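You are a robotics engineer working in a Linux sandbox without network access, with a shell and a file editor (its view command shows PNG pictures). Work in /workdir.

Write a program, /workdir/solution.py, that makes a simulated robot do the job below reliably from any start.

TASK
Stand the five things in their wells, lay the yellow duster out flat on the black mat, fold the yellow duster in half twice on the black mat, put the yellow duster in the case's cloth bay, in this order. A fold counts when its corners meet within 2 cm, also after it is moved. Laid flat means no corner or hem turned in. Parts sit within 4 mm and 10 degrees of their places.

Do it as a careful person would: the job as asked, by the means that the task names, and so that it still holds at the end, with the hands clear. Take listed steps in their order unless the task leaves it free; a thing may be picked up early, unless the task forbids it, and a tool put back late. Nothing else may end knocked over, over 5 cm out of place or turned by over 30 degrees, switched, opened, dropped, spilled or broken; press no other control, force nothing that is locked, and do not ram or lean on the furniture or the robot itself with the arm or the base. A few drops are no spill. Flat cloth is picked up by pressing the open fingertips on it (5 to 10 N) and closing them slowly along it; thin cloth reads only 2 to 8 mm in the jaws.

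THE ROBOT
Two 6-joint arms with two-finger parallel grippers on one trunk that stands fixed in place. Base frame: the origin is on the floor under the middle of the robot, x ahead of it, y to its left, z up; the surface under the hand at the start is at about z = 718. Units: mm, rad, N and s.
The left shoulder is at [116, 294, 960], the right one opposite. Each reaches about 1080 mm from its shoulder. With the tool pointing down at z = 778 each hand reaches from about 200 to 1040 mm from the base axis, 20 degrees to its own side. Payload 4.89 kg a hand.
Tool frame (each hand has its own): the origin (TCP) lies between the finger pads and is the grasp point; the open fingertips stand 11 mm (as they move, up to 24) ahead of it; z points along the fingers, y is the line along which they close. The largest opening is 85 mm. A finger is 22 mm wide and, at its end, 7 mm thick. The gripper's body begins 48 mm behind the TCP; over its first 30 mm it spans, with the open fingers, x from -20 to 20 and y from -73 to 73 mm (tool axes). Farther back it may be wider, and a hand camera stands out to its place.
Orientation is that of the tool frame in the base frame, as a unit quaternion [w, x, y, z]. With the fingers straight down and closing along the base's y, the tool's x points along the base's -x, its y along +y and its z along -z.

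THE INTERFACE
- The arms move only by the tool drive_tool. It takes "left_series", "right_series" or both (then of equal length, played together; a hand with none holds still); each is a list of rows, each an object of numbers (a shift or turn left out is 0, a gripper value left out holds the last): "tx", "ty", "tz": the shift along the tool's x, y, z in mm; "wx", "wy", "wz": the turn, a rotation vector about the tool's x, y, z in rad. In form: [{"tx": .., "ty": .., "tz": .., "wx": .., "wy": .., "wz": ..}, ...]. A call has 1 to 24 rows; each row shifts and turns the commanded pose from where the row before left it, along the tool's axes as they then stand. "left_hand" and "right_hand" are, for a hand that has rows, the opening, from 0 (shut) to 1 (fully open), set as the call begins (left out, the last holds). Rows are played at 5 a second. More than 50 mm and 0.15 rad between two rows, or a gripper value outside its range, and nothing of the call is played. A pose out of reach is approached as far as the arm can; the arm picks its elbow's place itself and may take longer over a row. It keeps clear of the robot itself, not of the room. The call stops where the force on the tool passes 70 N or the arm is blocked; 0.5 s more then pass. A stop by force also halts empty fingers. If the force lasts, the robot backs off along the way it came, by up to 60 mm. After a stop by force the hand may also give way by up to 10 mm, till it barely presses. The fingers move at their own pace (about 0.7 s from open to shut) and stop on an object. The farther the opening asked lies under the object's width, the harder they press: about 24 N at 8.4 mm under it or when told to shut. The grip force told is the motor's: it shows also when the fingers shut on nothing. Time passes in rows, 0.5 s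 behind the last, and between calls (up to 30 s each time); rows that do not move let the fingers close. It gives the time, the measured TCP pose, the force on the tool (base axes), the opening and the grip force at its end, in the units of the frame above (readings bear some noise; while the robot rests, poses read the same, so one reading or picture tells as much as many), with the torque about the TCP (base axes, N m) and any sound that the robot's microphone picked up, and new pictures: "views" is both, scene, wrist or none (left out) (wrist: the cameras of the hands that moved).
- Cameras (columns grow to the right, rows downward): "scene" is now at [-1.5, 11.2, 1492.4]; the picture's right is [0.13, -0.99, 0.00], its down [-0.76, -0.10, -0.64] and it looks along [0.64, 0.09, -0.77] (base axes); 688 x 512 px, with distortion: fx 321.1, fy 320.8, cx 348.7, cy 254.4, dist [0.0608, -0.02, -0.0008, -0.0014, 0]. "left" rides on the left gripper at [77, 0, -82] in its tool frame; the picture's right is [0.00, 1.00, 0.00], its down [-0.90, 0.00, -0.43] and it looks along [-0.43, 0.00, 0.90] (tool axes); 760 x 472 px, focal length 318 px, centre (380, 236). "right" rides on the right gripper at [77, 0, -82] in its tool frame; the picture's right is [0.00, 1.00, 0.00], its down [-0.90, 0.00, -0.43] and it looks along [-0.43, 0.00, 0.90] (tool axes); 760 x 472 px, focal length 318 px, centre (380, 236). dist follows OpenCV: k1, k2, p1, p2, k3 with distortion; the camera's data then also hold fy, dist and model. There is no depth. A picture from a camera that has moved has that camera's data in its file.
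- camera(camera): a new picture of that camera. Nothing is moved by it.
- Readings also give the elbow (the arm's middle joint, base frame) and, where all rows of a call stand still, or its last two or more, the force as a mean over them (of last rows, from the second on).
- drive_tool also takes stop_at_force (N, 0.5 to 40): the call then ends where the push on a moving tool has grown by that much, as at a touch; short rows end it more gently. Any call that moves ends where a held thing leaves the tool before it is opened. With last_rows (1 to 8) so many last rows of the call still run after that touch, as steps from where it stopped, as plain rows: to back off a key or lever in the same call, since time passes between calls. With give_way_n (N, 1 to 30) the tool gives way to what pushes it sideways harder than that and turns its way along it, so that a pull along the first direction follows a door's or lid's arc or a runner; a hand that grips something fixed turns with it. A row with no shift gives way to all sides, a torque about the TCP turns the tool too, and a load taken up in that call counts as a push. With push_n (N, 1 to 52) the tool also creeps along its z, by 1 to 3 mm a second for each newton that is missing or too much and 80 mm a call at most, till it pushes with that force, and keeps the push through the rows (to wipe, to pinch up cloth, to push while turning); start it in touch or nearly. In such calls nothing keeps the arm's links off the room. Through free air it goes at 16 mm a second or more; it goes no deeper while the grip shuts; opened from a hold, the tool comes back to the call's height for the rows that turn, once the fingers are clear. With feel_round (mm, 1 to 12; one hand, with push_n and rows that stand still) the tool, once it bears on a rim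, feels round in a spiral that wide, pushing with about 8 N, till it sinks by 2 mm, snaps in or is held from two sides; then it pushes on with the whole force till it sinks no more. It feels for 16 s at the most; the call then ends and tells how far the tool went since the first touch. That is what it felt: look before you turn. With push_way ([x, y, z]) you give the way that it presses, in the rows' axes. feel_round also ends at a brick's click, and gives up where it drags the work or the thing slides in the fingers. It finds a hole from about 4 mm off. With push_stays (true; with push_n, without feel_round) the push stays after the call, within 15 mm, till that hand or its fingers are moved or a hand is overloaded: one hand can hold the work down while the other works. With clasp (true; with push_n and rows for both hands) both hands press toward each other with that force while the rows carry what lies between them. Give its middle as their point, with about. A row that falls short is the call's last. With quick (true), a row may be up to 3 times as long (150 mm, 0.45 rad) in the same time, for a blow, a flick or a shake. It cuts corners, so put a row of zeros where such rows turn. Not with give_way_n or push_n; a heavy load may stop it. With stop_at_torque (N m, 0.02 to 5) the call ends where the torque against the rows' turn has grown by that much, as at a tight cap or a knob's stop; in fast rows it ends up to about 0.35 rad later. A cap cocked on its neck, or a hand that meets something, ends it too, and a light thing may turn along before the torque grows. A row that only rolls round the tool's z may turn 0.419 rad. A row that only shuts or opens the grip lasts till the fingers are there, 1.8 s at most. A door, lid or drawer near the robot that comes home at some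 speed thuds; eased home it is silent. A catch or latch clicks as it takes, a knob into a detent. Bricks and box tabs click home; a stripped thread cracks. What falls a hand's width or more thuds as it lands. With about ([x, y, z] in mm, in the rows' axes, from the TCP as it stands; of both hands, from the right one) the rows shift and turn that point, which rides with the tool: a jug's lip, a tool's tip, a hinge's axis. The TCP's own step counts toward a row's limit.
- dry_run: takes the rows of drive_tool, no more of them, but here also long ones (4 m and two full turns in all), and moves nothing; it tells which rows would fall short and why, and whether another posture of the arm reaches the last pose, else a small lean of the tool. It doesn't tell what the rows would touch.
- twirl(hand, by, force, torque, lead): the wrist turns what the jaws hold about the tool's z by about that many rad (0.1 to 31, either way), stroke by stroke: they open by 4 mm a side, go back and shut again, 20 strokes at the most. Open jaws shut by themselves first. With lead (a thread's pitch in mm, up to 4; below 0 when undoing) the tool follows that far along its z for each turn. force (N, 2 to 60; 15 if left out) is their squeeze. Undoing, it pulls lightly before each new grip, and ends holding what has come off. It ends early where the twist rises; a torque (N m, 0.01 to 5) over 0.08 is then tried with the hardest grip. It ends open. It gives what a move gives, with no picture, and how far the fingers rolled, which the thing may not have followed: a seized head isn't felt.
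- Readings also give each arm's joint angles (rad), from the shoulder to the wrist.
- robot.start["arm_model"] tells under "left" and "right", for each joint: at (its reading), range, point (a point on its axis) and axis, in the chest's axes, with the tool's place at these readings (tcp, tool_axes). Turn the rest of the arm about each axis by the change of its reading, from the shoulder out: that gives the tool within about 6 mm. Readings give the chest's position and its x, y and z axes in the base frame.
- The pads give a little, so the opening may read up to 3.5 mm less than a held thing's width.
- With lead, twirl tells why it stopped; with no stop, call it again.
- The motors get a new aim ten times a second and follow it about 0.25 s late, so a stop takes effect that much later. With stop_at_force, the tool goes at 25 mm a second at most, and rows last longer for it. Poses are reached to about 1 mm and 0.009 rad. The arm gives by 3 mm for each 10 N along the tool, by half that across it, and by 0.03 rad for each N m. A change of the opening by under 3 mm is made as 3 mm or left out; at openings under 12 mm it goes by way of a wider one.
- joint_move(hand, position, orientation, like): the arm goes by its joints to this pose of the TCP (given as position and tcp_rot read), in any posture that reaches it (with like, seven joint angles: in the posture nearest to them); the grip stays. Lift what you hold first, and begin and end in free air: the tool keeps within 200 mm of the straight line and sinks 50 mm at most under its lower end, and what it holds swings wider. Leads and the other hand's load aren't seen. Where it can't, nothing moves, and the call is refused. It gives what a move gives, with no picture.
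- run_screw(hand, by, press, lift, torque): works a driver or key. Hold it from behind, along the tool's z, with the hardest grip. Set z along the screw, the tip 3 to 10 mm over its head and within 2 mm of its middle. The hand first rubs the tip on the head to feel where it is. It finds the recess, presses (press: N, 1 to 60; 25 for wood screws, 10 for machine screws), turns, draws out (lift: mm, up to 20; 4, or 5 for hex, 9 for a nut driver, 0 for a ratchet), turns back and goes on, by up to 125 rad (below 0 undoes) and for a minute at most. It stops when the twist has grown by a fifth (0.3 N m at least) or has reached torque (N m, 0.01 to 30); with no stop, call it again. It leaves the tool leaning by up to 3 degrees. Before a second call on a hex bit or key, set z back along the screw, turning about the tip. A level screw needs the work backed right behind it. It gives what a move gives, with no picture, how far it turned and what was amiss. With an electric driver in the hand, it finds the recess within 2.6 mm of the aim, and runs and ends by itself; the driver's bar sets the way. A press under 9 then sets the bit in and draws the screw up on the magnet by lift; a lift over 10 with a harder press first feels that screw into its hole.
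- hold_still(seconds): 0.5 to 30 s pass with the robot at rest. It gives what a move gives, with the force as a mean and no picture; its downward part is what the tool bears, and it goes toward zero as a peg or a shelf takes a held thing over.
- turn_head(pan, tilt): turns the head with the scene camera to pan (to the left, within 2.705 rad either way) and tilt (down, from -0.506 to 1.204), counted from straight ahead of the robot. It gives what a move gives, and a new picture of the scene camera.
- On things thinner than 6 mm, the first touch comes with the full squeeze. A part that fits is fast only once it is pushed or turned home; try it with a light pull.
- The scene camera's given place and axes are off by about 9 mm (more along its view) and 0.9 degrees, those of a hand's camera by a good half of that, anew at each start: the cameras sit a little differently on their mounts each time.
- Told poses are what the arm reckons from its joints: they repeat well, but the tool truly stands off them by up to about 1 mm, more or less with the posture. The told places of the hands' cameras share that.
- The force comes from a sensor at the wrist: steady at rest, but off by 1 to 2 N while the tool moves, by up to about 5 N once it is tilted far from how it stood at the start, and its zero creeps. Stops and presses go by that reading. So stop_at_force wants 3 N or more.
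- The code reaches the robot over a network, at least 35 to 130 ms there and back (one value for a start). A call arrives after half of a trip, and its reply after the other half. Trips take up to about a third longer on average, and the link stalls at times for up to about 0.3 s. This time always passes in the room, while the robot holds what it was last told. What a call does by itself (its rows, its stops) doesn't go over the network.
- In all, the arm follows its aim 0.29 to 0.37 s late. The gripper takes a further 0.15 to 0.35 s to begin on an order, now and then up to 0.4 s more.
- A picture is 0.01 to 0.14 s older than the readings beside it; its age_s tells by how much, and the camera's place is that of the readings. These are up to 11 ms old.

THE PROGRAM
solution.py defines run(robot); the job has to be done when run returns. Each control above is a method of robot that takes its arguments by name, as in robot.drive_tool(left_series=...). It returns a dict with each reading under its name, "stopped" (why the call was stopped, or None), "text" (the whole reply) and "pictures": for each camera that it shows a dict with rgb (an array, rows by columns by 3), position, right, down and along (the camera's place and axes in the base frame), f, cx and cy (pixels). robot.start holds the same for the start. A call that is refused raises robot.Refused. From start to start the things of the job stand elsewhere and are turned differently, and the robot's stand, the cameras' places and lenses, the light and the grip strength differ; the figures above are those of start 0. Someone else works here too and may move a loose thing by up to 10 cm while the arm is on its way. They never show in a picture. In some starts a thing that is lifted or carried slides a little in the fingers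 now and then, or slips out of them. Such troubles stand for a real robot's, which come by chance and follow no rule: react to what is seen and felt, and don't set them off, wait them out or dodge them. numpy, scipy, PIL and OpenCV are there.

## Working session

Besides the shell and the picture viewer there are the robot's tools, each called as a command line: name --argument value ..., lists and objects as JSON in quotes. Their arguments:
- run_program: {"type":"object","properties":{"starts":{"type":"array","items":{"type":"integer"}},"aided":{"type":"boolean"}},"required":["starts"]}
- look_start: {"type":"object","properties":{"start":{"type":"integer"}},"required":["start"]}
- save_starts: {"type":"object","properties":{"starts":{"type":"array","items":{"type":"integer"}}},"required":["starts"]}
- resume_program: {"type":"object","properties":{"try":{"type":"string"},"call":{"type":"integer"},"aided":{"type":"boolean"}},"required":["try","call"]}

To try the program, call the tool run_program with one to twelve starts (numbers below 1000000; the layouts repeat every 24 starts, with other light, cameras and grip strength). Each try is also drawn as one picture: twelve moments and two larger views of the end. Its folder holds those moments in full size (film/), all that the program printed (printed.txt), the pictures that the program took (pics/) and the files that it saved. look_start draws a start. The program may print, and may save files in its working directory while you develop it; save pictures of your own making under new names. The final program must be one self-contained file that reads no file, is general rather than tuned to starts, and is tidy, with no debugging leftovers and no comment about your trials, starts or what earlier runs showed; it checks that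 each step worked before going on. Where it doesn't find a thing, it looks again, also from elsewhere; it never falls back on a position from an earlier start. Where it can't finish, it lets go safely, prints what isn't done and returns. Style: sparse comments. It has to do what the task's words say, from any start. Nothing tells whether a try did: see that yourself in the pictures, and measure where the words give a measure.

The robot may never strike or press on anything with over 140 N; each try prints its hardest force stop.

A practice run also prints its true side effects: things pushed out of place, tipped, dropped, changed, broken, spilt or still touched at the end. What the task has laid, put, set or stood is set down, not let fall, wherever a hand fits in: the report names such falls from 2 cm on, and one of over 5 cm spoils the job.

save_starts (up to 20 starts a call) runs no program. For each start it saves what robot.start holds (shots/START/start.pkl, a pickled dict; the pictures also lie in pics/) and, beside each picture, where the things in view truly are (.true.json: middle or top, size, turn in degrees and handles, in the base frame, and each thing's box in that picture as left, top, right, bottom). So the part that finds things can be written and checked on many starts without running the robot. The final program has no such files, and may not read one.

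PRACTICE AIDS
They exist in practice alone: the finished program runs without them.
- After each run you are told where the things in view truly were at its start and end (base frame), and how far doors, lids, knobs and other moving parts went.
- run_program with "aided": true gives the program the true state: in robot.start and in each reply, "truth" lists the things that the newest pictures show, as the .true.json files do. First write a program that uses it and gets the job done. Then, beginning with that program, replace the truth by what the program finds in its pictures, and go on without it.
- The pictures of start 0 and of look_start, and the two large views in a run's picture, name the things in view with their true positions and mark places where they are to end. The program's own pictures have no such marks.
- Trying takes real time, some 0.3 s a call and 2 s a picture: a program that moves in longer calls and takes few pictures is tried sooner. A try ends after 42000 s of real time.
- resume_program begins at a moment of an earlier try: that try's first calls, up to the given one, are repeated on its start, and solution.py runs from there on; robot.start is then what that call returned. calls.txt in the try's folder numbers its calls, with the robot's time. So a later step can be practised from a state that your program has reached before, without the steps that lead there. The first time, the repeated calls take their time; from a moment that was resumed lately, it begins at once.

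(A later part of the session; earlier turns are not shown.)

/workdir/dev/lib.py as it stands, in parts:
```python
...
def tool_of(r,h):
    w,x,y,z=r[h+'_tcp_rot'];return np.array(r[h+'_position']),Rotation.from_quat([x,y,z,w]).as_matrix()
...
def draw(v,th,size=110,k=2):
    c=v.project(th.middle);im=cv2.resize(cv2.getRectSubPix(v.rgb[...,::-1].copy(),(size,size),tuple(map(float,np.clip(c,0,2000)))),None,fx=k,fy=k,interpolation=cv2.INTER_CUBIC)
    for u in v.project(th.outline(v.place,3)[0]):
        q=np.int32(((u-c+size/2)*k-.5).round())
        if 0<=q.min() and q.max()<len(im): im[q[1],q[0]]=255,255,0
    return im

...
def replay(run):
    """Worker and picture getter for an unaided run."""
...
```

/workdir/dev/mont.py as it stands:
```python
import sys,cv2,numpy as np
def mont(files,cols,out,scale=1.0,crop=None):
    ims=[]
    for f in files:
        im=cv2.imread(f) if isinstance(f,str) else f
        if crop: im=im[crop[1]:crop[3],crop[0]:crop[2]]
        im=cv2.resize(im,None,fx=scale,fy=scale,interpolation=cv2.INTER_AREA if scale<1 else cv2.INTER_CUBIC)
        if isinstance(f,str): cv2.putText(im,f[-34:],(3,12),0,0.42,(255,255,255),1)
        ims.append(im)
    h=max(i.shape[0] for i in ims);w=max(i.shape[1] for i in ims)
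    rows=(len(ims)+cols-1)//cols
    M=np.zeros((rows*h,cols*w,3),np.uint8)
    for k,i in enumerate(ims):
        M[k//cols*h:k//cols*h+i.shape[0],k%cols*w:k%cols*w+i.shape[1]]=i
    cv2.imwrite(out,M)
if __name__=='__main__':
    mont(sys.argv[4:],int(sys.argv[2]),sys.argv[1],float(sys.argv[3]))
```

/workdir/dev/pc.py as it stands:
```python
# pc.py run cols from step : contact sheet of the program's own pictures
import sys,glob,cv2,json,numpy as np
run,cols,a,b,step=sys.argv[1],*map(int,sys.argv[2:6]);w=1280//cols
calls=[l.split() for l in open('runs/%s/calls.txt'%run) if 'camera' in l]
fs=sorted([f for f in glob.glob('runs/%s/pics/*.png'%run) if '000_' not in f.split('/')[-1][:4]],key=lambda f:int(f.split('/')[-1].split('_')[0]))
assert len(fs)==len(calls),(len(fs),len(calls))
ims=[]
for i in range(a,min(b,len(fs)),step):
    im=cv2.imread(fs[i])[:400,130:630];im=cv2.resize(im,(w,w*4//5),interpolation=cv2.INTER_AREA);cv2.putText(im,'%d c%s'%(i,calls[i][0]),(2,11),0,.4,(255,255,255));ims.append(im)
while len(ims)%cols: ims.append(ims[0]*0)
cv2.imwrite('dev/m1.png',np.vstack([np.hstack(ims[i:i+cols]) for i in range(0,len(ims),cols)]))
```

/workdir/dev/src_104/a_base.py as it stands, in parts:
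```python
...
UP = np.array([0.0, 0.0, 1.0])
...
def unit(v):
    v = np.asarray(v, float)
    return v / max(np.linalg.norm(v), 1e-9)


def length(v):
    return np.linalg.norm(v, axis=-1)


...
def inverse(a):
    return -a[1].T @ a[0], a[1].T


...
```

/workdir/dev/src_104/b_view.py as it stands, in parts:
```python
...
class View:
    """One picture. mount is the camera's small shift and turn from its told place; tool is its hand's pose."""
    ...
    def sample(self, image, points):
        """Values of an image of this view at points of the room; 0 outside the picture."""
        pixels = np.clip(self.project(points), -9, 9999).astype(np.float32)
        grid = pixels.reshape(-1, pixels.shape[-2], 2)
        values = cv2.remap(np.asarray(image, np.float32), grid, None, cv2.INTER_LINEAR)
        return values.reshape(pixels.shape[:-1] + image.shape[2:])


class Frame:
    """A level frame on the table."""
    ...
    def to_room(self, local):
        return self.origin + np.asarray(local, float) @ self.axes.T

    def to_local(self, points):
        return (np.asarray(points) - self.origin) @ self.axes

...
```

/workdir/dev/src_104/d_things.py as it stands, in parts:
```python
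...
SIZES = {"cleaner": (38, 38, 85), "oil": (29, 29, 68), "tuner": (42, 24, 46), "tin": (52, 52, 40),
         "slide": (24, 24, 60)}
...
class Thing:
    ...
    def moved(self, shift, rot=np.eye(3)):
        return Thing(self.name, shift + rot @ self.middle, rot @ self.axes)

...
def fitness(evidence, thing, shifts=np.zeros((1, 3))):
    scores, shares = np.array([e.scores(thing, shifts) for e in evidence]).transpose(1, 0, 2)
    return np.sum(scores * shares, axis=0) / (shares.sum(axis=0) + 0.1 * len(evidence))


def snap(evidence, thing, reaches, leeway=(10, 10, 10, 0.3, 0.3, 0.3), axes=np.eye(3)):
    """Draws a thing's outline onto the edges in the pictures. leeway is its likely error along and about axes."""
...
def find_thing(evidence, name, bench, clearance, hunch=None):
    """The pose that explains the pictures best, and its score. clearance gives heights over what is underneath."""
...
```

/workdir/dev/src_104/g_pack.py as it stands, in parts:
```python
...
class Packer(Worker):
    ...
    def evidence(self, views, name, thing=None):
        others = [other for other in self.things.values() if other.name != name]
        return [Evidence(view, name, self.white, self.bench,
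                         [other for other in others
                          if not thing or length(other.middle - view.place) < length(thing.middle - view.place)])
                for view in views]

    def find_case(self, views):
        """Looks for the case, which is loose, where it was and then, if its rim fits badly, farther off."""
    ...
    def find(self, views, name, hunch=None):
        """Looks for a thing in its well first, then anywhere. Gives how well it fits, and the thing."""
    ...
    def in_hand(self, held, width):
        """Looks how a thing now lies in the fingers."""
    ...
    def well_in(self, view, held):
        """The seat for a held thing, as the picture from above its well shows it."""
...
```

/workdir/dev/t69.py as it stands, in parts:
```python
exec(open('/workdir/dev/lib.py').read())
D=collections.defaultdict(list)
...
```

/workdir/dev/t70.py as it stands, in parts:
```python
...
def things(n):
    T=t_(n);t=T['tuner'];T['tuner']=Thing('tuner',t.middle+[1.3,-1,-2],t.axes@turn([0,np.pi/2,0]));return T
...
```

run_program --starts '[5024,5025,5026,5027,5028,5029,5030,5031,5032,5033,5034,5035]'

```text
start 5024: the program ran to its end; ended at 765 s after 329 calls; force stops 0; side effects: none; picture: runs/104_start5024/film.png
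truly, at the start (base frame, mm): brass slide middle [916.0, 573.0, 742.0], turned 122.0 degrees; fret paste tin middle [745.0, 400.0, 744.0], turned -136.0 degrees; pocket tuner middle [822.0, 425.0, 747.0], turned 30.0 degrees; gloss cleaner bottle middle [898.0, 470.0, 766.0], turned 37.0 degrees; string oil bottle middle [625.0, 233.0, 758.0], turned -177.0 degrees; yellow duster middle [650.0, -35.0, 730.0], its own corners [[575.0, -93.0, 713.0], [655.0, -34.0, 716.0], [780.0, 25.0, 713.0], [629.0, -103.0, 713.0]], 30% lying open; black mat top [618.0, -60.0, 712.0], turned 50.0 degrees; case's cloth bay top [880.0, 196.0, 729.0], turned -130.0 degrees; care case job board middle [881.0, 287.0, 718.0], turned -130.0 degrees; hand microphone middle [819.0, 694.0, 766.0], turned 53.0 degrees; care case middle [925.0, 249.0, 740.0], turned -130.0 degrees
truly, at the end (base frame, mm): brass slide middle [965.0, 313.0, 766.0], turned 63.0 degrees; fret paste tin middle [1011.0, 368.0, 756.0], turned -146.0 degrees; pocket tuner middle [940.0, 388.0, 759.0], turned 49.0 degrees; gloss cleaner bottle middle [1070.0, 320.0, 778.0], turned 36.0 degrees; string oil bottle middle [1026.0, 266.0, 770.0], turned -177.0 degrees; yellow duster middle [878.0, 200.0, 733.0], its own corners [[777.0, 184.0, 730.0], [779.0, 184.0, 737.0], [772.0, 191.0, 733.0], [776.0, 182.0, 732.0]], 27% lying open; black mat top [618.0, -60.0, 712.0], turned 50.0 degrees; case's cloth bay top [880.0, 196.0, 729.0], turned -130.0 degrees; plectrum middle [653.0, 815.0, 752.0], turned -92.0 degrees
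truly, parts that move: cassette winder crank turns from 0 (shut) to 360 (open) degrees: -0 at the start, -0 to -0 on the way, -0 at the end
Done: the five things stand in their wells and the duster lies folded in its bay.

start 5025: the program ran to its end; ended at 1053 s after 483 calls; force stops 0; side effects: none; picture: runs/104_start5025/film.png
truly, at the start (base frame, mm): brass slide middle [736.0, 505.0, 753.0], turned -48.0 degrees; fret paste tin middle [958.0, 671.0, 731.0], turned 134.0 degrees; pocket tuner middle [695.0, 440.0, 746.0], turned -158.0 degrees; gloss cleaner bottle middle [593.0, 404.0, 754.0], turned 106.0 degrees; string oil bottle middle [811.0, 482.0, 757.0], turned 139.0 degrees; yellow duster middle [654.0, 95.0, 729.0], its own corners [[581.0, 72.0, 712.0], [646.0, 124.0, 717.0], [777.0, 127.0, 712.0], [638.0, 14.0, 713.0]], 32% lying open; black mat top [595.0, 69.0, 711.0], turned 48.0 degrees; case's cloth bay top [864.0, 318.0, 728.0], turned -132.0 degrees; coiled lead middle [895.0, -330.0, 1121.0], turned -42.0 degrees; coiled lead middle [881.0, -196.0, 1271.0], turned -132.0 degrees
truly, at the end (base frame, mm): brass slide middle [953.0, 434.0, 765.0], turned -68.0 degrees; fret paste tin middle [1000.0, 487.0, 755.0], turned 114.0 degrees; pocket tuner middle [930.0, 507.0, 758.0], turned -132.0 degrees; gloss cleaner bottle middle [1058.0, 437.0, 778.0], turned 96.0 degrees; string oil bottle middle [1011.0, 385.0, 769.0], turned -180.0 degrees; yellow duster middle [857.0, 322.0, 733.0], its own corners [[757.0, 325.0, 729.0], [758.0, 324.0, 731.0], [754.0, 328.0, 732.0], [757.0, 326.0, 747.0]], 26% lying open; black mat top [595.0, 69.0, 711.0], turned 48.0 degrees; case's cloth bay top [864.0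, 318.0, 728.0], turned -132.0 degrees
truly, parts that move: cassette winder crank turns from 0 (shut) to 360 (open) degrees: -0 at the start, -0 to -0 on the way, -0 at the end
Looking again: the tuner was missed.
Done: the five things stand in their wells and the duster lies folded in its bay.

start 5026: the program ran to its end; ended at 667 s after 285 calls; force stops 0; side effects: none; picture: runs/104_start5026/film.png
truly, at the start (base frame, mm): brass slide middle [834.0, 573.0, 737.0], turned 44.0 degrees; fret paste tin middle [882.0, 501.0, 757.0], turned 38.0 degrees; pocket tuner middle [697.0, 338.0, 760.0], turned 93.0 degrees; gloss cleaner bottle middle [796.0, 436.0, 780.0], turned 2.0 degrees; string oil bottle middle [789.0, 506.0, 759.0], turned 136.0 degrees; yellow duster middle [594.0, -8.0, 741.0], its own corners [[532.0, -71.0, 726.0], [583.0, 14.0, 726.0], [712.0, 58.0, 726.0], [588.0, -93.0, 726.0]], 28% lying open; black mat top [599.0, 9.0, 725.0], turned 44.0 degrees; case's cloth bay top [883.0, 241.0, 742.0], turned -136.0 degrees; coiled lead middle [868.0, -273.0, 1285.0], turned -136.0 degrees; coiled lead middle [874.0, -407.0, 1135.0], turned -46.0 degrees
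truly, at the end (base frame, mm): brass slide middle [979.0, 351.0, 779.0], turned 135.0 degrees; fret paste tin middle [1029.0, 401.0, 769.0], turned 138.0 degrees; pocket tuner middle [960.0, 426.0, 772.0], turned 45.0 degrees; gloss cleaner bottle middle [1084.0, 346.0, 792.0], turned -8.0 degrees; string oil bottle middle [1034.0, 298.0, 783.0], turned 124.0 degrees; yellow duster middle [870.0, 245.0, 746.0], its own corners [[772.0, 241.0, 750.0], [769.0, 243.0, 746.0], [768.0, 245.0, 744.0], [767.0, 248.0, 743.0]], 26% lying open; black mat top [599.0, 9.0, 725.0], turned 44.0 degrees; case's cloth bay top [883.0, 241.0, 742.0], turned -136.0 degrees; coiled lead middle [874.0, -407.0, 1135.0], turned -46.0 degrees
truly, parts that move: cassette winder crank turns from 0 (shut) to 360 (open) degrees: -0 at the start, -0 to -0 on the way, -0 at the end
Done: the five things stand in their wells and the duster lies folded in its bay.

start 5027: the program ran to its end; ended at 1038 s after 426 calls; force stops 0; side effects: none; picture: runs/104_start5027/film.png
truly, at the start (base frame, mm): brass slide middle [801.0, 341.0, 745.0], turned 139.0 degrees; fret paste tin middle [794.0, 245.0, 747.0], turned -162.0 degrees; pocket tuner middle [627.0, 123.0, 750.0], turned -37.0 degrees; gloss cleaner bottle middle [745.0, 301.0, 757.0], turned -143.0 degrees; string oil bottle middle [866.0, 424.0, 741.0], turned 9.0 degrees; yellow duster middle [637.0, -133.0, 731.0], its own corners [[562.0, -153.0, 716.0], [644.0, -126.0, 721.0], [787.0, -113.0, 716.0], [596.0, -231.0, 716.0]], 32% lying open; black mat top [572.0, -159.0, 715.0], turned 42.0 degrees; case's cloth bay top [865.0, 61.0, 732.0], turned -138.0 degrees; coiled lead middle [830.0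, -452.0, 1275.0], turned -138.0 degrees; care case job board middle [878.0, 151.0, 721.0], turned -138.0 degrees
truly, at the end (base frame, mm): brass slide middle [964.0, 168.0, 769.0], turned 128.0 degrees; fret paste tin middle [1016.0, 215.0, 759.0], turned -125.0 degrees; pocket tuner middle [952.0, 247.0, 771.0], turned 42.0 degrees; gloss cleaner bottle middle [1069.0, 160.0, 781.0], turned -163.0 degrees; string oil bottle middle [1018.0, 112.0, 773.0], turned 174.0 degrees; yellow duster middle [863.0, 63.0, 735.0], its own corners [[757.0, 69.0, 740.0], [760.0, 59.0, 740.0], [758.0, 63.0, 733.0], [765.0, 64.0, 741.0]], 26% lying open; black mat top [572.0, -159.0, 715.0], turned 42.0 degrees; case's cloth bay top [864.0, 61.0, 732.0], turned -138.0 degrees; coiled lead middle [830.0, -586.0, 1125.0], turned -48.0 degrees; coiled lead middle [830.0, -452.0, 1275.0], turned -138.0 degrees; plectrum middle [721.0, 705.0, 754.0], turned -100.0 degrees; pick dish middle [734.0, 715.0, 760.0], turned 42.0 degrees
truly, parts that move: cassette winder crank turns from 0 (shut) to 360 (open) degrees: -0 at the start, -0 to -0 on the way, -0 at the end
Looking again: the tin was missed.
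Done: the five things stand in their wells and the duster lies folded in its bay.

start 5028: the program ran to its end; ended at 1013 s after 406 calls; force stops 0; side effects: none; picture: runs/104_start5028/film.png
truly, at the start (base frame, mm): brass slide middle [699.0, 383.0, 740.0], turned 160.0 degrees; fret paste tin middle [805.0, 353.0, 742.0], turned -38.0 degrees; pocket tuner middle [886.0, 566.0, 733.0], turned 89.0 degrees; gloss cleaner bottle middle [728.0, 332.0, 765.0], turned -155.0 degrees; string oil bottle middle [883.0, 448.0, 756.0], turned -28.0 degrees; yellow duster middle [613.0, -54.0, 729.0], its own corners [[553.0, -118.0, 711.0], [619.0, -45.0, 711.0], [722.0, 18.0, 711.0], [616.0, -136.0, 713.0]], 31% lying open; black mat top [597.0, -79.0, 710.0], turned 49.0 degrees; case's cloth bay top [862.0, 174.0, 727.0], turned -131.0 degrees; care case job board middle [864.0, 265.0, 716.0], turned -131.0 degrees; care case middle [908.0, 227.0, 738.0], turned -131.0 degrees; hand microphone middle [807.0, 673.0, 765.0], turned 52.0 degrees
truly, at the end (base frame, mm): brass slide middle [949.0, 291.0, 764.0], turned 150.0 degrees; fret paste tin middle [996.0, 345.0, 754.0], turned -17.0 degrees; pocket tuner middle [924.0, 365.0, 757.0], turned 49.0 degrees; gloss cleaner bottle middle [1055.0, 296.0, 777.0], turned -135.0 degrees; string oil bottle middle [1009.0, 243.0, 768.0], turned 4.0 degrees; yellow duster middle [866.0, 175.0, 732.0], its own corners [[757.0, 170.0, 728.0], [764.0, 170.0, 744.0], [770.0, 166.0, 728.0], [767.0, 162.0, 729.0]], 27% lying open; black mat top [597.0, -79.0, 710.0], turned 49.0 degrees; case's cloth bay top [862.0, 174.0, 727.0], turned -131.0 degrees; coiled lead middle [904.0, -473.0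, 1121.0], turned -41.0 degrees; plectrum middle [643.0, 796.0, 750.0], turned -93.0 degrees; pick dish middle [654.0, 807.0, 755.0], turned 49.0 degrees
truly, parts that move: cassette winder crank turns from 0 (shut) to 360 (open) degrees: -0 at the start, -0 to -0 on the way, -0 at the end
Done: the five things stand in their wells and the duster lies folded in its bay.

start 5029: the program ran to its end; ended at 855 s after 380 calls; force stops 0; side effects: none; picture: runs/104_start5029/film.png
truly, at the start (base frame, mm): brass slide middle [881.0, 414.0, 752.0], turned 144.0 degrees; fret paste tin middle [726.0, 219.0, 742.0], turned 18.0 degrees; pocket tuner middle [836.0, 288.0, 745.0], turned -24.0 degrees; gloss cleaner bottle middle [769.0, 344.0, 753.0], turned -59.0 degrees; string oil bottle middle [631.0, 207.0, 744.0], turned -159.0 degrees; yellow duster middle [623.0, -138.0, 730.0], its own corners [[548.0, -189.0, 711.0], [632.0, -130.0, 711.0], [742.0, -101.0, 711.0], [592.0, -197.0, 716.0]], 28% lying open; black mat top [581.0, -145.0, 710.0], turned 44.0 degrees; case's cloth bay top [868.0, 83.0, 727.0], turned -136.0 degrees; coiled lead middle [847.0, -431.0, 1270.0], turned -136.0 degrees; plectrum middle [706.0, 722.0, 750.0], turned -98.0 degrees; coiled lead middle [851.0, -565.0, 1120.0], turned -46.0 degrees; pick dish middle [718.0, 733.0, 755.0], turned 44.0 degrees
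truly, at the end (base frame, mm): brass slide middle [965.0, 192.0, 764.0], turned 125.0 degrees; fret paste tin middle [1016.0, 241.0, 754.0], turned 38.0 degrees; pocket tuner middle [948.0, 267.0, 757.0], turned 43.0 degrees; gloss cleaner bottle middle [1070.0, 187.0, 777.0], turned -78.0 degrees; string oil bottle middle [1019.0, 138.0, 768.0], turned -169.0 degrees; yellow duster middle [868.0, 83.0, 731.0], its own corners [[766.0, 76.0, 729.0], [769.0, 75.0, 728.0], [769.0, 86.0, 738.0], [763.0, 86.0, 736.0]], 27% lying open; black mat top [581.0, -145.0, 710.0], turned 44.0 degrees; case's cloth bay top [868.0, 83.0, 727.0], turned -136.0 degrees; coiled lead middle [851.0, -565.0, 1120.0], turned -46.0 degrees; plectrum middle [706.0, 722.0, 750.0], turned -98.0 degrees; coiled lead middle [847.0, -431.0, 1270.0], turned -136.0 degrees; pick dish middle [718.0, 733.0, 755.0], turned 44.0 degrees
truly, parts that move: cassette winder crank turns from 0 (shut) to 360 (open) degrees: -0 at the start, -0 to -0 on the way, -0 at the end
Done: the five things stand in their wells and the duster lies folded in its bay.

start 5030: the program ran to its end; ended at 958 s after 421 calls; force stops 0; side effects: none; picture: runs/104_start5030/film.png
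truly, at the start (base frame, mm): brass slide middle [685.0, 492.0, 758.0], turned 50.0 degrees; fret paste tin middle [902.0, 676.0, 754.0], turned -24.0 degrees; pocket tuner middle [708.0, 426.0, 763.0], turned -50.0 degrees; gloss cleaner bottle middle [602.0, 275.0, 747.0], turned -42.0 degrees; string oil bottle middle [596.0, 395.0, 762.0], turned -109.0 degrees; yellow duster middle [556.0, 22.0, 745.0], its own corners [[504.0, -52.0, 729.0], [566.0, -3.0, 740.0], [670.0, 103.0, 729.0], [574.0, -70.0, 729.0]], 30% lying open; black mat top [593.0, 56.0, 728.0], turned 48.0 degrees; case's cloth bay top [862.0, 305.0, 745.0], turned -132.0 degrees; care case job board middle [865.0, 396.0, 734.0], turned -132.0 degrees; coiled lead middle [880.0, -209.0, 1288.0], turned -132.0 degrees
truly, at the end (base frame, mm): brass slide middle [950.0, 421.0, 782.0], turned 89.0 degrees; fret paste tin middle [997.0, 473.0, 772.0], turned -73.0 degrees; pocket tuner middle [927.0, 495.0, 775.0], turned -132.0 degrees; gloss cleaner bottle middle [1056.0, 424.0, 794.0], turned 20.0 degrees; string oil bottle middle [1008.0, 371.0, 786.0], turned -121.0 degrees; yellow duster middle [861.0, 306.0, 749.0], its own corners [[760.0, 291.0, 747.0], [762.0, 292.0, 746.0], [761.0, 293.0, 756.0], [758.0, 292.0, 755.0]], 26% lying open; black mat top [593.0, 56.0, 728.0], turned 48.0 degrees; case's cloth bay top [862.0, 305.0, 745.0], turned -132.0 degrees
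truly, parts that move: cassette winder crank turns from 0 (shut) to 360 (open) degrees: -0 at the start, -0 to -0 on the way, -0 at the end
Done: the five things stand in their wells and the duster lies folded in its bay.

start 5031: the program ran to its end; ended at 836 s after 335 calls; force stops 0; side effects: none; picture: runs/104_start5031/film.png
truly, at the start (base frame, mm): brass slide middle [891.0, 409.0, 757.0], turned -17.0 degrees; fret paste tin middle [1033.0, 489.0, 741.0], turned -138.0 degrees; pocket tuner middle [712.0, 217.0, 750.0], turned 1.0 degrees; gloss cleaner bottle middle [922.0, 521.0, 770.0], turned 57.0 degrees; string oil bottle middle [668.0, 255.0, 761.0], turned -170.0 degrees; yellow duster middle [635.0, -96.0, 733.0], its own corners [[563.0, -152.0, 716.0], [646.0, -69.0, 716.0], [760.0, -38.0, 716.0], [637.0, -181.0, 716.0]], 32% lying open; black mat top [635.0, -56.0, 715.0], turned 47.0 degrees; case's cloth bay top [909.0, 187.0, 732.0], turned -133.0 degrees
truly, at the end (base frame, mm): brass slide middle [1001.0, 300.0, 769.0], turned 13.0 degrees; fret paste tin middle [1048.0, 352.0, 759.0], turned -160.0 degrees; pocket tuner middle [979.0, 374.0, 762.0], turned 46.0 degrees; gloss cleaner bottle middle [1107.0, 301.0, 782.0], turned -13.0 degrees; string oil bottle middle [1057.0, 250.0, 773.0], turned -130.0 degrees; yellow duster middle [907.0, 187.0, 736.0], its own corners [[804.0, 194.0, 738.0], [804.0, 184.0, 735.0], [804.0, 186.0, 733.0], [812.0, 183.0, 739.0]], 27% lying open; black mat top [635.0, -56.0, 715.0], turned 47.0 degrees; case's cloth bay top [909.0, 187.0, 732.0], turned -133.0 degrees
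truly, parts that move: cassette winder crank turns from 0 (shut) to 360 (open) degrees: -0 at the start, -0 to -0 on the way, -0 at the end
Done: the five things stand in their wells and the duster lies folded in its bay.

start 5032: the program ran to its end; ended at 629 s after 275 calls; force stops 0; side effects: none; picture: runs/104_start5032/film.png
truly, at the start (base frame, mm): brass slide middle [789.0, 414.0, 747.0], turned -124.0 degrees; fret paste tin middle [735.0, 351.0, 743.0], turned -43.0 degrees; pocket tuner middle [912.0, 479.0, 740.0], turned 135.0 degrees; gloss cleaner bottle middle [708.0, 253.0, 772.0], turned -57.0 degrees; string oil bottle middle [719.0, 167.0, 763.0], turned 33.0 degrees; yellow duster middle [589.0, -147.0, 735.0], its own corners [[527.0, -193.0, 718.0], [599.0, -130.0, 718.0], [705.0, -99.0, 718.0], [565.0, -218.0, 719.0]], 28% lying open; black mat top [605.0, -132.0, 717.0], turned 48.0 degrees; case's cloth bay top [875.0, 115.0, 734.0], turned -132.0 degrees; care case job board middle [879.0, 206.0, 723.0], turned -132.0 degrees; care case middle [922.0, 167.0, 745.0], turned -132.0 degrees; hand microphone middle [830.0, 615.0, 772.0], turned 51.0 degrees
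truly, at the end (base frame, mm): brass slide middle [964.0, 231.0, 771.0], turned -134.0 degrees; fret paste tin middle [1012.0, 283.0, 761.0], turned -175.0 degrees; pocket tuner middle [942.0, 305.0, 764.0], turned 48.0 degrees; gloss cleaner bottle middle [1069.0, 233.0, 784.0], turned -67.0 degrees; string oil bottle middle [1022.0, 181.0, 775.0], turned 56.0 degrees; yellow duster middle [874.0, 120.0, 738.0], its own corners [[768.0, 118.0, 738.0], [773.0, 111.0, 737.0], [771.0, 114.0, 735.0], [778.0, 110.0, 740.0]], 26% lying open; black mat top [605.0, -132.0, 717.0], turned 48.0 degrees; case's cloth bay top [875.0, 115.0, 734.0], turned -132.0 degrees; plectrum middle [668.0, 741.0, 757.0], turned -94.0 degrees; pick dish middle [680.0, 752.0, 762.0], turned 48.0 degrees; coiled lead middle [903.0, -532.0, 1127.0], turned -42.0 degrees; plectrum middle [686.0, 767.0, 757.0], turned -94.0 degrees
truly, parts that move: cassette winder crank turns from 0 (shut) to 360 (open) degrees: -0 at the start, -0 to -0 on the way, -0 at the end
Done: the five things stand in their wells and the duster lies folded in its bay.

start 5033: the program ran to its end; ended at 778 s after 342 calls; force stops 0; side effects: none; picture: runs/104_start5033/film.png
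truly, at the start (base frame, mm): brass slide middle [779.0, 551.0, 752.0], turned -147.0 degrees; fret paste tin middle [922.0, 663.0, 742.0], turned -52.0 degrees; pocket tuner middle [1009.0, 586.0, 745.0], turned 62.0 degrees; gloss cleaner bottle middle [799.0, 447.0, 776.0], turned -53.0 degrees; string oil bottle middle [689.0, 276.0, 768.0], turned 177.0 degrees; yellow duster middle [698.0, 50.0, 738.0], its own corners [[658.0, -31.0, 723.0], [695.0, 66.0, 723.0], [793.0, 137.0, 723.0], [730.0, -39.0, 723.0]], 31% lying open; black mat top [650.0, 16.0, 722.0], turned 51.0 degrees; case's cloth bay top [903.0, 281.0, 739.0], turned -129.0 degrees
truly, at the end (base frame, mm): brass slide middle [984.0, 402.0, 776.0], turned -156.0 degrees; fret paste tin middle [1028.0, 457.0, 766.0], turned -102.0 degrees; pocket tuner middle [957.0, 474.0, 769.0], turned 52.0 degrees; gloss cleaner bottle middle [1089.0, 411.0, 788.0], turned -63.0 degrees; string oil bottle middle [1046.0, 356.0, 780.0], turned 177.0 degrees; yellow duster middle [898.0, 282.0, 742.0], its own corners [[795.0, 266.0, 745.0], [796.0, 266.0, 743.0], [795.0, 267.0, 740.0], [802.0, 264.0, 748.0]], 26% lying open; black mat top [650.0, 16.0, 722.0], turned 51.0 degrees; case's cloth bay top [903.0, 281.0, 739.0], turned -129.0 degrees
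truly, parts that move: cassette winder crank turns from 0 (shut) to 360 (open) degrees: -0 at the start, -0 to -0 on the way, -0 at the end
Done: the five things stand in their wells and the duster lies folded in its bay.

start 5034: the program ran to its end; ended at 894 s after 383 calls; force stops 0; side effects: none; picture: runs/104_start5034/film.png
truly, at the start (base frame, mm): brass slide middle [931.0, 609.0, 767.0], turned -31.0 degrees; fret paste tin middle [773.0, 580.0, 757.0], turned -134.0 degrees; pocket tuner middle [758.0, 481.0, 760.0], turned 110.0 degrees; gloss cleaner bottle middle [658.0, 453.0, 780.0], turned -144.0 degrees; string oil bottle middle [719.0, 406.0, 771.0], turned -63.0 degrees; yellow duster middle [637.0, 159.0, 742.0], its own corners [[566.0, 115.0, 726.0], [645.0, 170.0, 726.0], [773.0, 181.0, 726.0], [613.0, 62.0, 727.0]], 32% lying open; black mat top [601.0, 121.0, 725.0], turned 45.0 degrees; case's cloth bay top [883.0, 355.0, 742.0], turned -135.0 degrees
truly, at the end (base frame, mm): brass slide middle [976.0, 466.0, 779.0], turned 29.0 degrees; fret paste tin middle [1027.0, 517.0, 769.0], turned -146.0 degrees; pocket tuner middle [959.0, 542.0, 772.0], turned 45.0 degrees; gloss cleaner bottle middle [1083.0, 464.0, 792.0], turned -135.0 degrees; string oil bottle middle [1034.0, 414.0, 783.0], turned -14.0 degrees; yellow duster middle [879.0, 356.0, 746.0], its own corners [[773.0, 353.0, 745.0], [776.0, 353.0, 743.0], [779.0, 357.0, 749.0], [776.0, 356.0, 748.0]], 27% lying open; black mat top [601.0, 121.0, 725.0], turned 45.0 degrees; case's cloth bay top [883.0, 355.0, 742.0], turned -135.0 degrees
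Done: the five things stand in their wells and the duster lies folded in its bay.

start 5035: the program ran to its end; ended at 4136 s after 1555 calls; force stops 0; side effects: none; picture: runs/104_start5035/film.png
truly, at the start (base frame, mm): brass slide middle [828.0, 182.0, 760.0], turned -76.0 degrees; fret paste tin middle [875.0, 287.0, 750.0], turned -55.0 degrees; pocket tuner middle [709.0, 140.0, 753.0], turned 137.0 degrees; gloss cleaner bottle middle [1013.0, 349.0, 761.0], turned -85.0 degrees; string oil bottle middle [697.0, 60.0, 764.0], turned 64.0 degrees; yellow duster middle [600.0, -179.0, 734.0], its own corners [[518.0, -243.0, 719.0], [579.0, -145.0, 719.0], [731.0, -124.0, 719.0], [604.0, -278.0, 719.0]], 32% lying open; black mat top [574.0, -197.0, 718.0], turned 39.0 degrees; case's cloth bay top [879.0, 7.0, 735.0], turned -141.0 degrees; coiled lead middle [808.0, -638.0, 1128.0], turned -51.0 degrees; coiled lead middle [815.0, -504.0, 1278.0], turned -141.0 degrees
truly, at the end (base frame, mm): brass slide middle [984.0, 107.0, 772.0], turned -55.0 degrees; fret paste tin middle [1039.0, 152.0, 762.0], turned -66.0 degrees; pocket tuner middle [973.0, 184.0, 765.0], turned 39.0 degrees; gloss cleaner bottle middle [1089.0, 92.0, 784.0], turned -145.0 degrees; string oil bottle middle [1034.0, 50.0, 776.0], turned 75.0 degrees; yellow duster middle [874.0, 4.0, 739.0], its own corners [[769.0, 8.0, 737.0], [771.0, 7.0, 736.0], [778.0, 13.0, 754.0], [774.0, 16.0, 746.0]], 27% lying open; black mat top [574.0, -197.0, 718.0], turned 39.0 degrees; case's cloth bay top [879.0, 7.0, 735.0], turned -141.0 degrees; coiled lead middle [808.0, -638.0, 1128.0], turned -51.0 degrees; coiled lead middle [815.0, -504.0, 1278.0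], turned -141.0 degrees; plectrum middle [770.0, 657.0, 758.0], turned -103.0 degrees
truly, parts that move: cassette winder crank turns from 0 (shut) to 360 (open) degrees: -0 at the start, -0 to -0 on the way, -0 at the end
Stopped: the duster won't lie as it should. Not done: put the duster in its bay with its corners together.
```

```bash
cd /workdir; grep -c camera runs/104_start5027/calls.txt runs/104_start5035/calls.txt; python dev/pc.py 104_start5027 8 5 200 1
```

```text
runs/104_start5027/calls.txt:77
runs/104_start5035/calls.txt:247
```

View /workdir/dev/m1.png

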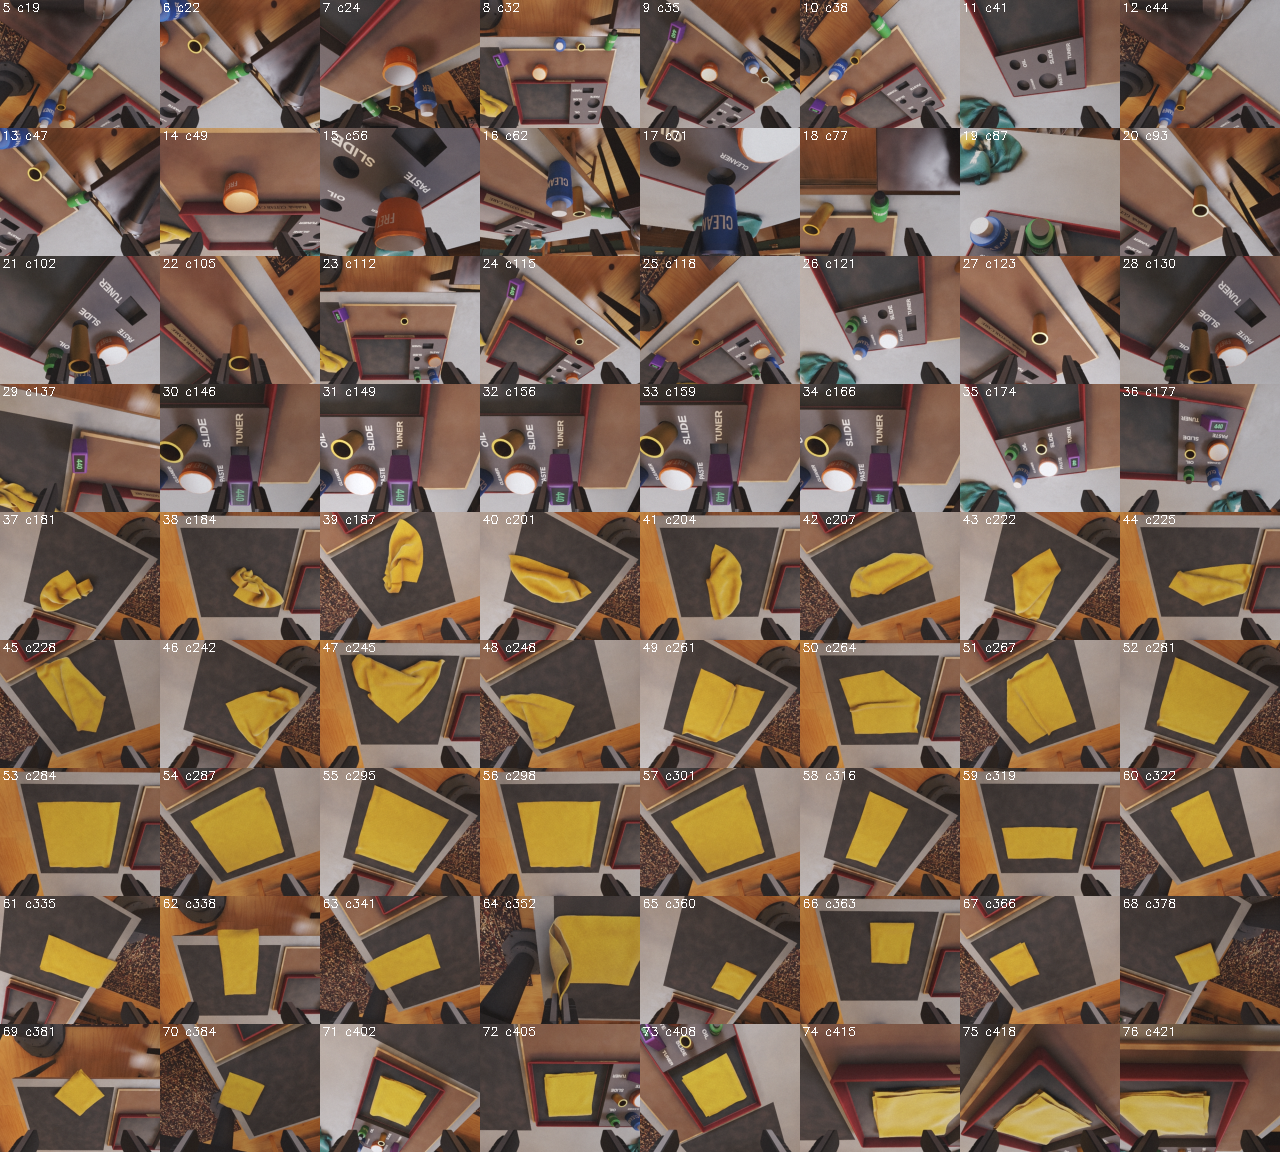

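save_starts --starts '[5024,5025,5026,5027,5028,5029,5030,5031,5032,5033,5034,5035]'

```text
shots/5024: start.pkl, pics/000_scene.true.json, pics/000_right.true.json, pics/000_left.true.json
shots/5025: start.pkl, pics/000_scene.true.json, pics/000_right.true.json, pics/000_left.true.json
shots/5026: start.pkl, pics/000_scene.true.json, pics/000_right.true.json, pics/000_left.true.json
shots/5027: start.pkl, pics/000_scene.true.json, pics/000_right.true.json, pics/000_left.true.json
shots/5028: start.pkl, pics/000_scene.true.json, pics/000_right.true.json, pics/000_left.true.json
shots/5029: start.pkl, pics/000_scene.true.json, pics/000_right.true.json, pics/000_left.true.json
shots/5030: start.pkl, pics/000_scene.true.json, pics/000_right.true.json, pics/000_left.true.json
shots/5031: start.pkl, pics/000_scene.true.json, pics/000_right.true.json, pics/000_left.true.json
shots/5032: start.pkl, pics/000_scene.true.json, pics/000_right.true.json, pics/000_left.true.json
shots/5033: start.pkl, pics/000_scene.true.json, pics/000_right.true.json, pics/000_left.true.json
shots/5034: start.pkl, pics/000_scene.true.json, pics/000_right.true.json, pics/000_left.true.json
shots/5035: start.pkl, pics/000_scene.true.json, pics/000_right.true.json, pics/000_left.true.json
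```

```bash
cd /workdir && sed -n 137,175p runs/104_start5027/calls.txt | awk '{printf "%s:%s%s ",$1,$2,($4=="camera"?"C":"")}'; cat > dev/t71.py <<'E'
exec(open('/workdir/dev/lib.py').read())
w,pic=replay('104_start5027');w.things={k:w.seat(k) for k in SIZES};V=[pic(35),pic(36)];w.find_case(V);w.things={k:w.seat(k) for k in SIZES};ims=[]
for k in SIZES:
    seat=w.seat(k);E=w.evidence(V,k,seat);t=snap(E,seat,(3,2,1),(0.8, 0.8, 0.1, 0.003, 0.003, 0.003));print(k,fitness(E,t),w.case.to_local(t.middle)-w.case.to_local(seat.middle))
    if k=='tuner':
        ims+=[draw(v,t,110,2) for v in V];s,f=find_thing(w.evidence(V,k),k,w.bench,w.clearance);print('free',s,w.case.to_local(f.middle)-w.case.to_local(seat.middle),f.axes[:,2]@w.case.axes);ims+=[draw(v,f,110,2) for v in V]
del w.things['tuner'];s,t=w.find([pic(i) for i in (23,24,25)],'tuner');v=pic(29);p,rot=v.tool;p=p-unit(UP-rot[:,2])*65;held=t.moved(*inverse((p,rot)));print(held.middle,held.axes[:,2]);w.width=lambda h:24
for i in range(30,35):
    v=pic(i);v=View(dict(rgb=v.rgb,position=v.told_place,right=v.told_axes[:,0],down=v.told_axes[:,1],along=v.told_axes[:,2],f=v.focal[0],cx=380,cy=236),v.mount,v.tool,23);w.look=lambda h:v
    held,_=w.in_hand(held,24);g=w.well_in(v,held);now=held.moved(*v.tool);print(i,held.middle,np.degrees(np.arctan2(held.axes[0,2],-held.axes[2,2])).round(1),w.case.to_local(now.middle)-w.case.to_local(g.middle),now.axes[:,2]@w.case.axes,w.bench.to_local(g.middle));ims.append(draw(v,now,220,1))
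ims.append(ims[0]*0);cv2.imwrite('dev/m1.png',cv2.resize(np.vstack([np.hstack(ims[4:9]),np.hstack(ims[:4]+ims[9:])]),None,fx=1.5,fy=1.5,interpolation=cv2.INTER_NEAREST))
E
python dev/t71.py
```

```text
137:330.8C 138:334.5 139:336.1 140:337.6 141:338.5 142:339.9 143:341.0 144:345.0 145:345.9 146:346.1C 147:347.3 148:348.3 149:348.4C 150:349.6 151:352.0 152:369.3 153:370.6 154:371.6 155:372.5 156:372.7C 157:374.0 158:374.9 159:375.0C 160:376.3 161:378.5 162:389.0 163:390.3 164:391.3 165:392.3 166:392.4C 167:393.7 168:396.1 169:410.4 170:412.3 171:413.6 172:415.8 173:416.8 174:416.9C 175:419.8 cleaner [0.68] [ 0.81 -0.16 -0.1 ]
oil [0.74] [ 0.33  0.5  -0.03]
tuner [0.5] [ 0.51 -0.66 -0.02]
free 0.7767527117704146 [-5.46 -0.01  8.01] [-0.29 -0.02  0.96]
tin [0.52] [0.39 0.07 0.  ]
slide [0.61] [-0.35  0.15 -0.  ]
[ 3.84 -0.8  25.64] [-0.22  0.   -0.98]
30 [ 2.09 -0.02 37.17] 0.3 [-4.42 -0.39 31.36] [0.22 0.   0.98] [-183.96  -78.24   47.  ]
31 [ 2.42 -0.03 37.15] 0.0 [ 2.89  0.03 44.17] [0.06 0.   1.  ] [-183.84  -78.17   47.  ]
32 [ 3.56 -0.08 34.96] -18.7 [ 3.19  1.19 46.55] [-0.26  0.    0.97] [-183.46  -78.75   47.  ]
33 [ 4.12 -0.11 34.34] -18.5 [-4.15 -1.35 38.45] [-0.12 -0.    0.99] [-183.81  -78.57   47.  ]
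34 [ 5.14 -0.01 34.3 ] -18.6 [ 0.07 -0.46 42.84] [-0.19 -0.    0.98] [-183.35  -78.47   47.  ]
```

View /workdir/dev/m1.png

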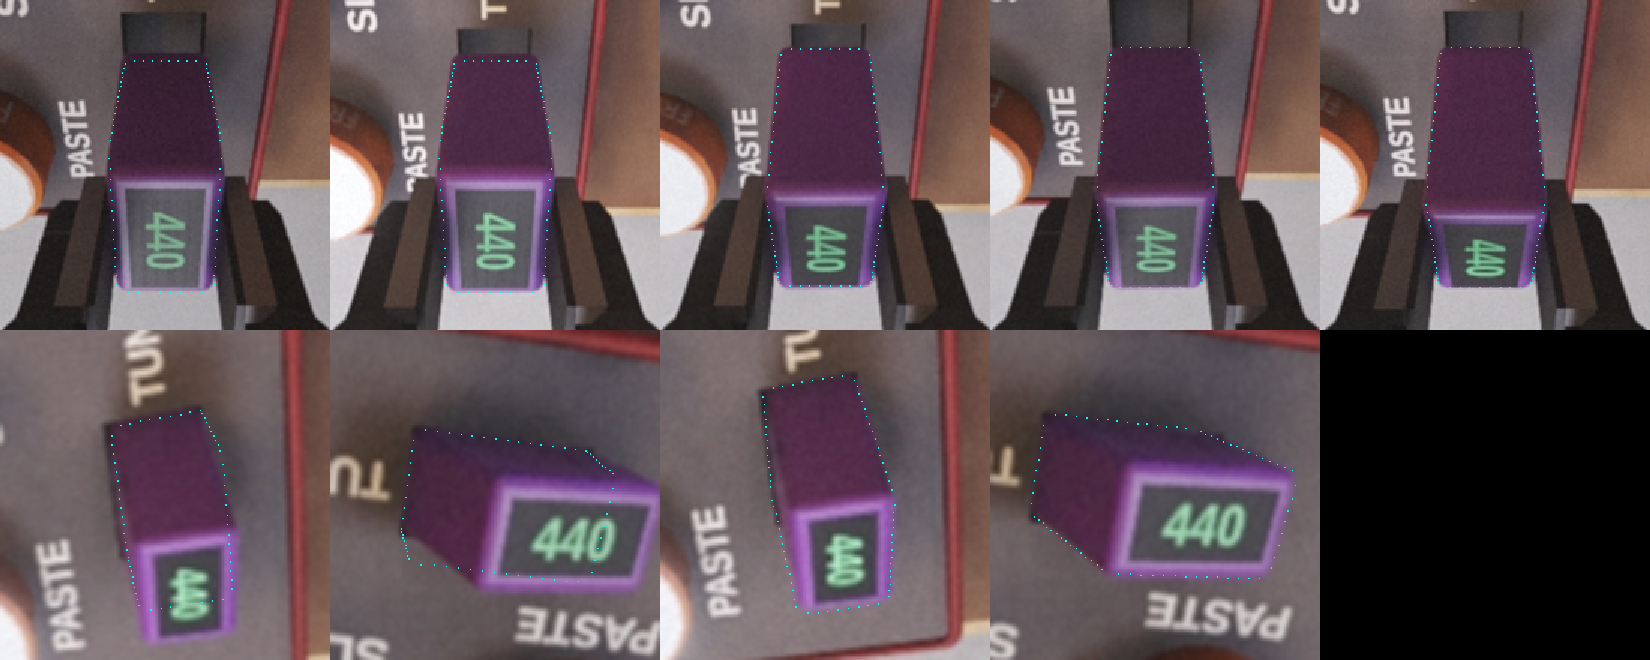

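```bash
cd /workdir && cat src/b_view.py | sed -n 1,80p; ls runs/*/log2.pkl | wc -l; ls runs/*/log2.pkl | cut -d/ -f2 | cut -d_ -f1 | uniq -c | tr '\n' ' '; du -sh runs; df -h . | tail -1
```

```text
# ---------------------------------------------------------------- pictures

class View:
    """One picture. mount is the camera's small shift and turn from its told place; tool is its hand's pose."""

    def __init__(self, picture, mount=np.zeros(6), tool=None, opening=85.0):
        self.rgb = np.asarray(picture["rgb"])
        self.told_place = np.array(picture["position"], float)
        self.told_axes = np.column_stack([picture["right"], picture["down"], picture["along"]])
        self.focal = np.array([picture["f"], picture.get("fy", picture["f"])])
        self.centre = np.array([picture["cx"], picture["cy"]]) - 0.5
        self.dist = picture.get("dist")
        self.tool, self.opening = tool, opening
        self.smooth = cv2.GaussianBlur(self.rgb.astype(np.float32), (0, 0), 0.8)
        self.grey = self.smooth.mean(axis=2)
        self.remount(mount)

    def remount(self, mount):
        self.mount = mount
        self.place = self.told_place + self.told_axes @ mount[:3]
        self.axes = self.told_axes @ turn(mount[3:])
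        self.__dict__.pop("clear", None)

    def clear(self):
        """The part of the picture that the hand doesn't hide."""
        clear = np.pad(np.ones(np.array(self.grey.shape) - 4, bool), 2)
        half, tip = self.opening / 2, tip_reach(self.opening)
        sections = [(12, half - 0.5, half + 8.5, tip + 0.5), (12, half - 0.5, half + 14, tip - 8),
                    (12, half - 0.5, half + 18, tip - 36), (20, half - 1, half + 34, tip - 50), (20, 0, 75, -75)]
        for (first, second), side in itertools.product(zip(sections, sections[1:]), (-1, 1) if self.tool else ()):
            corners = [(x, side * y, z) for w, *ys, z in (first, second) for x in (-w, w) for y in ys]
            clear &= ~self.shadow(self.tool[0] + corners @ self.tool[1].T)
        if self.tool:
            clear[int(self.project(self.tool[0] + self.tool[1] @ [38, 0, -61])[1]):] = False
        return clear

    def shadow(self, points):
        """The part of the picture that a convex body with these corners covers."""
        mask = np.zeros(self.grey.shape, np.uint8)
        cv2.fillConvexPoly(mask, cv2.convexHull(np.int32(np.clip(self.project(points), -3e3, 3e3).round())), 1)
        return mask > 0

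    def project(self, points):
        local = (np.asarray(points) - self.place) @ self.axes
        flat = local[..., :2] / np.maximum(local[..., 2:], 1e-3)
        if self.dist is not None:
            k1, k2, p1, p2, k3 = self.dist
            x, y = np.clip(flat[..., 0], -9, 9), np.clip(flat[..., 1], -9, 9)
            r2 = np.minimum(x * x + y * y, 2.0)
            gain = 1 + r2 * (k1 + r2 * (k2 + r2 * k3))
            flat = np.stack([x * gain + 2 * p1 * x * y + p2 * (r2 + 2 * x * x),
                             y * gain + 2 * p2 * x * y + p1 * (r2 + 2 * y * y)], axis=-1)
        return flat * self.focal + self.centre

    def scale(self, point):
        """Pixels per mm at a point."""
        return self.focal[0] / max((point - self.place) @ self.axes[:, 2], 60)

    def rays(self, pixels):
        flat = (np.asarray(pixels, float) - self.centre) / self.focal
        return np.concatenate([flat, np.ones_like(flat[..., :1])], axis=-1) @ self.axes.T

    def on_level(self, pixels, z):
        rays = self.rays(pixels)
        return self.place + rays * (z - self.place[2]) / np.minimum(rays[..., 2:], -1e-3)

    def sample(self, image, points):
        """Values of an image of this view at points of the room; 0 outside the picture."""
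        pixels = np.clip(self.project(points), -9, 9999).astype(np.float32)
        grid = pixels.reshape(-1, pixels.shape[-2], 2)
        values = cv2.remap(np.asarray(image, np.float32), grid, None, cv2.INTER_LINEAR)
        return values.reshape(pixels.shape[:-1] + image.shape[2:])


class Frame:
    """A level frame on the table."""

136
      3 021       6 022       6 023       6 024       1 025       6 026      12 027       1 030      12 031       1 032       1 033       1 034       1 035       1 036      12 037       1 050      12 051       1 052       6 073       6 079       6 086       6 087       6 088       6 089      12 091       3 092       1 096 21G	runs
/dev/vda        252G   24G   58G  29% /
```

```bash
cd /workdir && cat > dev/t72.py <<'E'
exec(open('/workdir/dev/lib.py').read())
H=[];S=[]
for f in sorted(glob.glob('/workdir/runs/*/log2.pkl')):
    D=pickle.load(open(f,'rb'))
    if 'log' not in D: continue
    run=f.split('/')[-2];F=Frame(*D['bench']);h=D['hand'];pre=None
    for r in D['log']:
        if h not in r['pictures'] or r.get('k',0)>0: continue
        T={t['name']:t for t in r.get('truth',[])};t=T.get('pocket tuner')
        if not t: continue
        tool=tool_of(r,h);a=(r['pictures'][h],D['mount'][h],tool,r[h+'_width'])
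        if r[h+'_grip_force']>5 and length(tool[0]-t['centre'])<60: H.append((run,r['n'],a,D['white'],D['bench'],t))
print(len(H),H[0][5]);pickle.dump(H,open('/workdir/dev/tuner_held.pkl','wb'))
E
python dev/t72.py
cat > dev/t73.py <<'E'
exec(open('/workdir/dev/lib.py').read())
ims=[]
for run in ('104_start5027','104_start5026','104_start5032'):
    w,pic=replay(run);w.things={}
    V=[pic(35),pic(36)] if '27' in run else [pic(0),pic(2),pic(4)]
    s,t=find_thing(w.evidence(V,'tuner'),'tuner',w.bench,w.clearance)
    X,Y=np.meshgrid(np.arange(-26,26,.125),np.arange(-16,16,.125))
    for v in V[:2]:
        im=v.sample(v.rgb,t.to_room(np.dstack([X,Y,X*0+23])))[...,::-1].astype(np.uint8).copy();im[::16,::16]=255;ims.append(im)
cv2.imwrite('dev/m1.png',np.vstack([np.hstack(ims[::2]),np.hstack(ims[1::2])]))
E
python dev/t73.py
```

```text
146 {'name': 'pocket tuner', 'centre': [956.0, 457.0, 797.0], 'size': [42.0, 24.0, 46.0], 'yaw': -131.0, 'tilt': 1, 'foot_top_z': [773.0, 820.0]}
```

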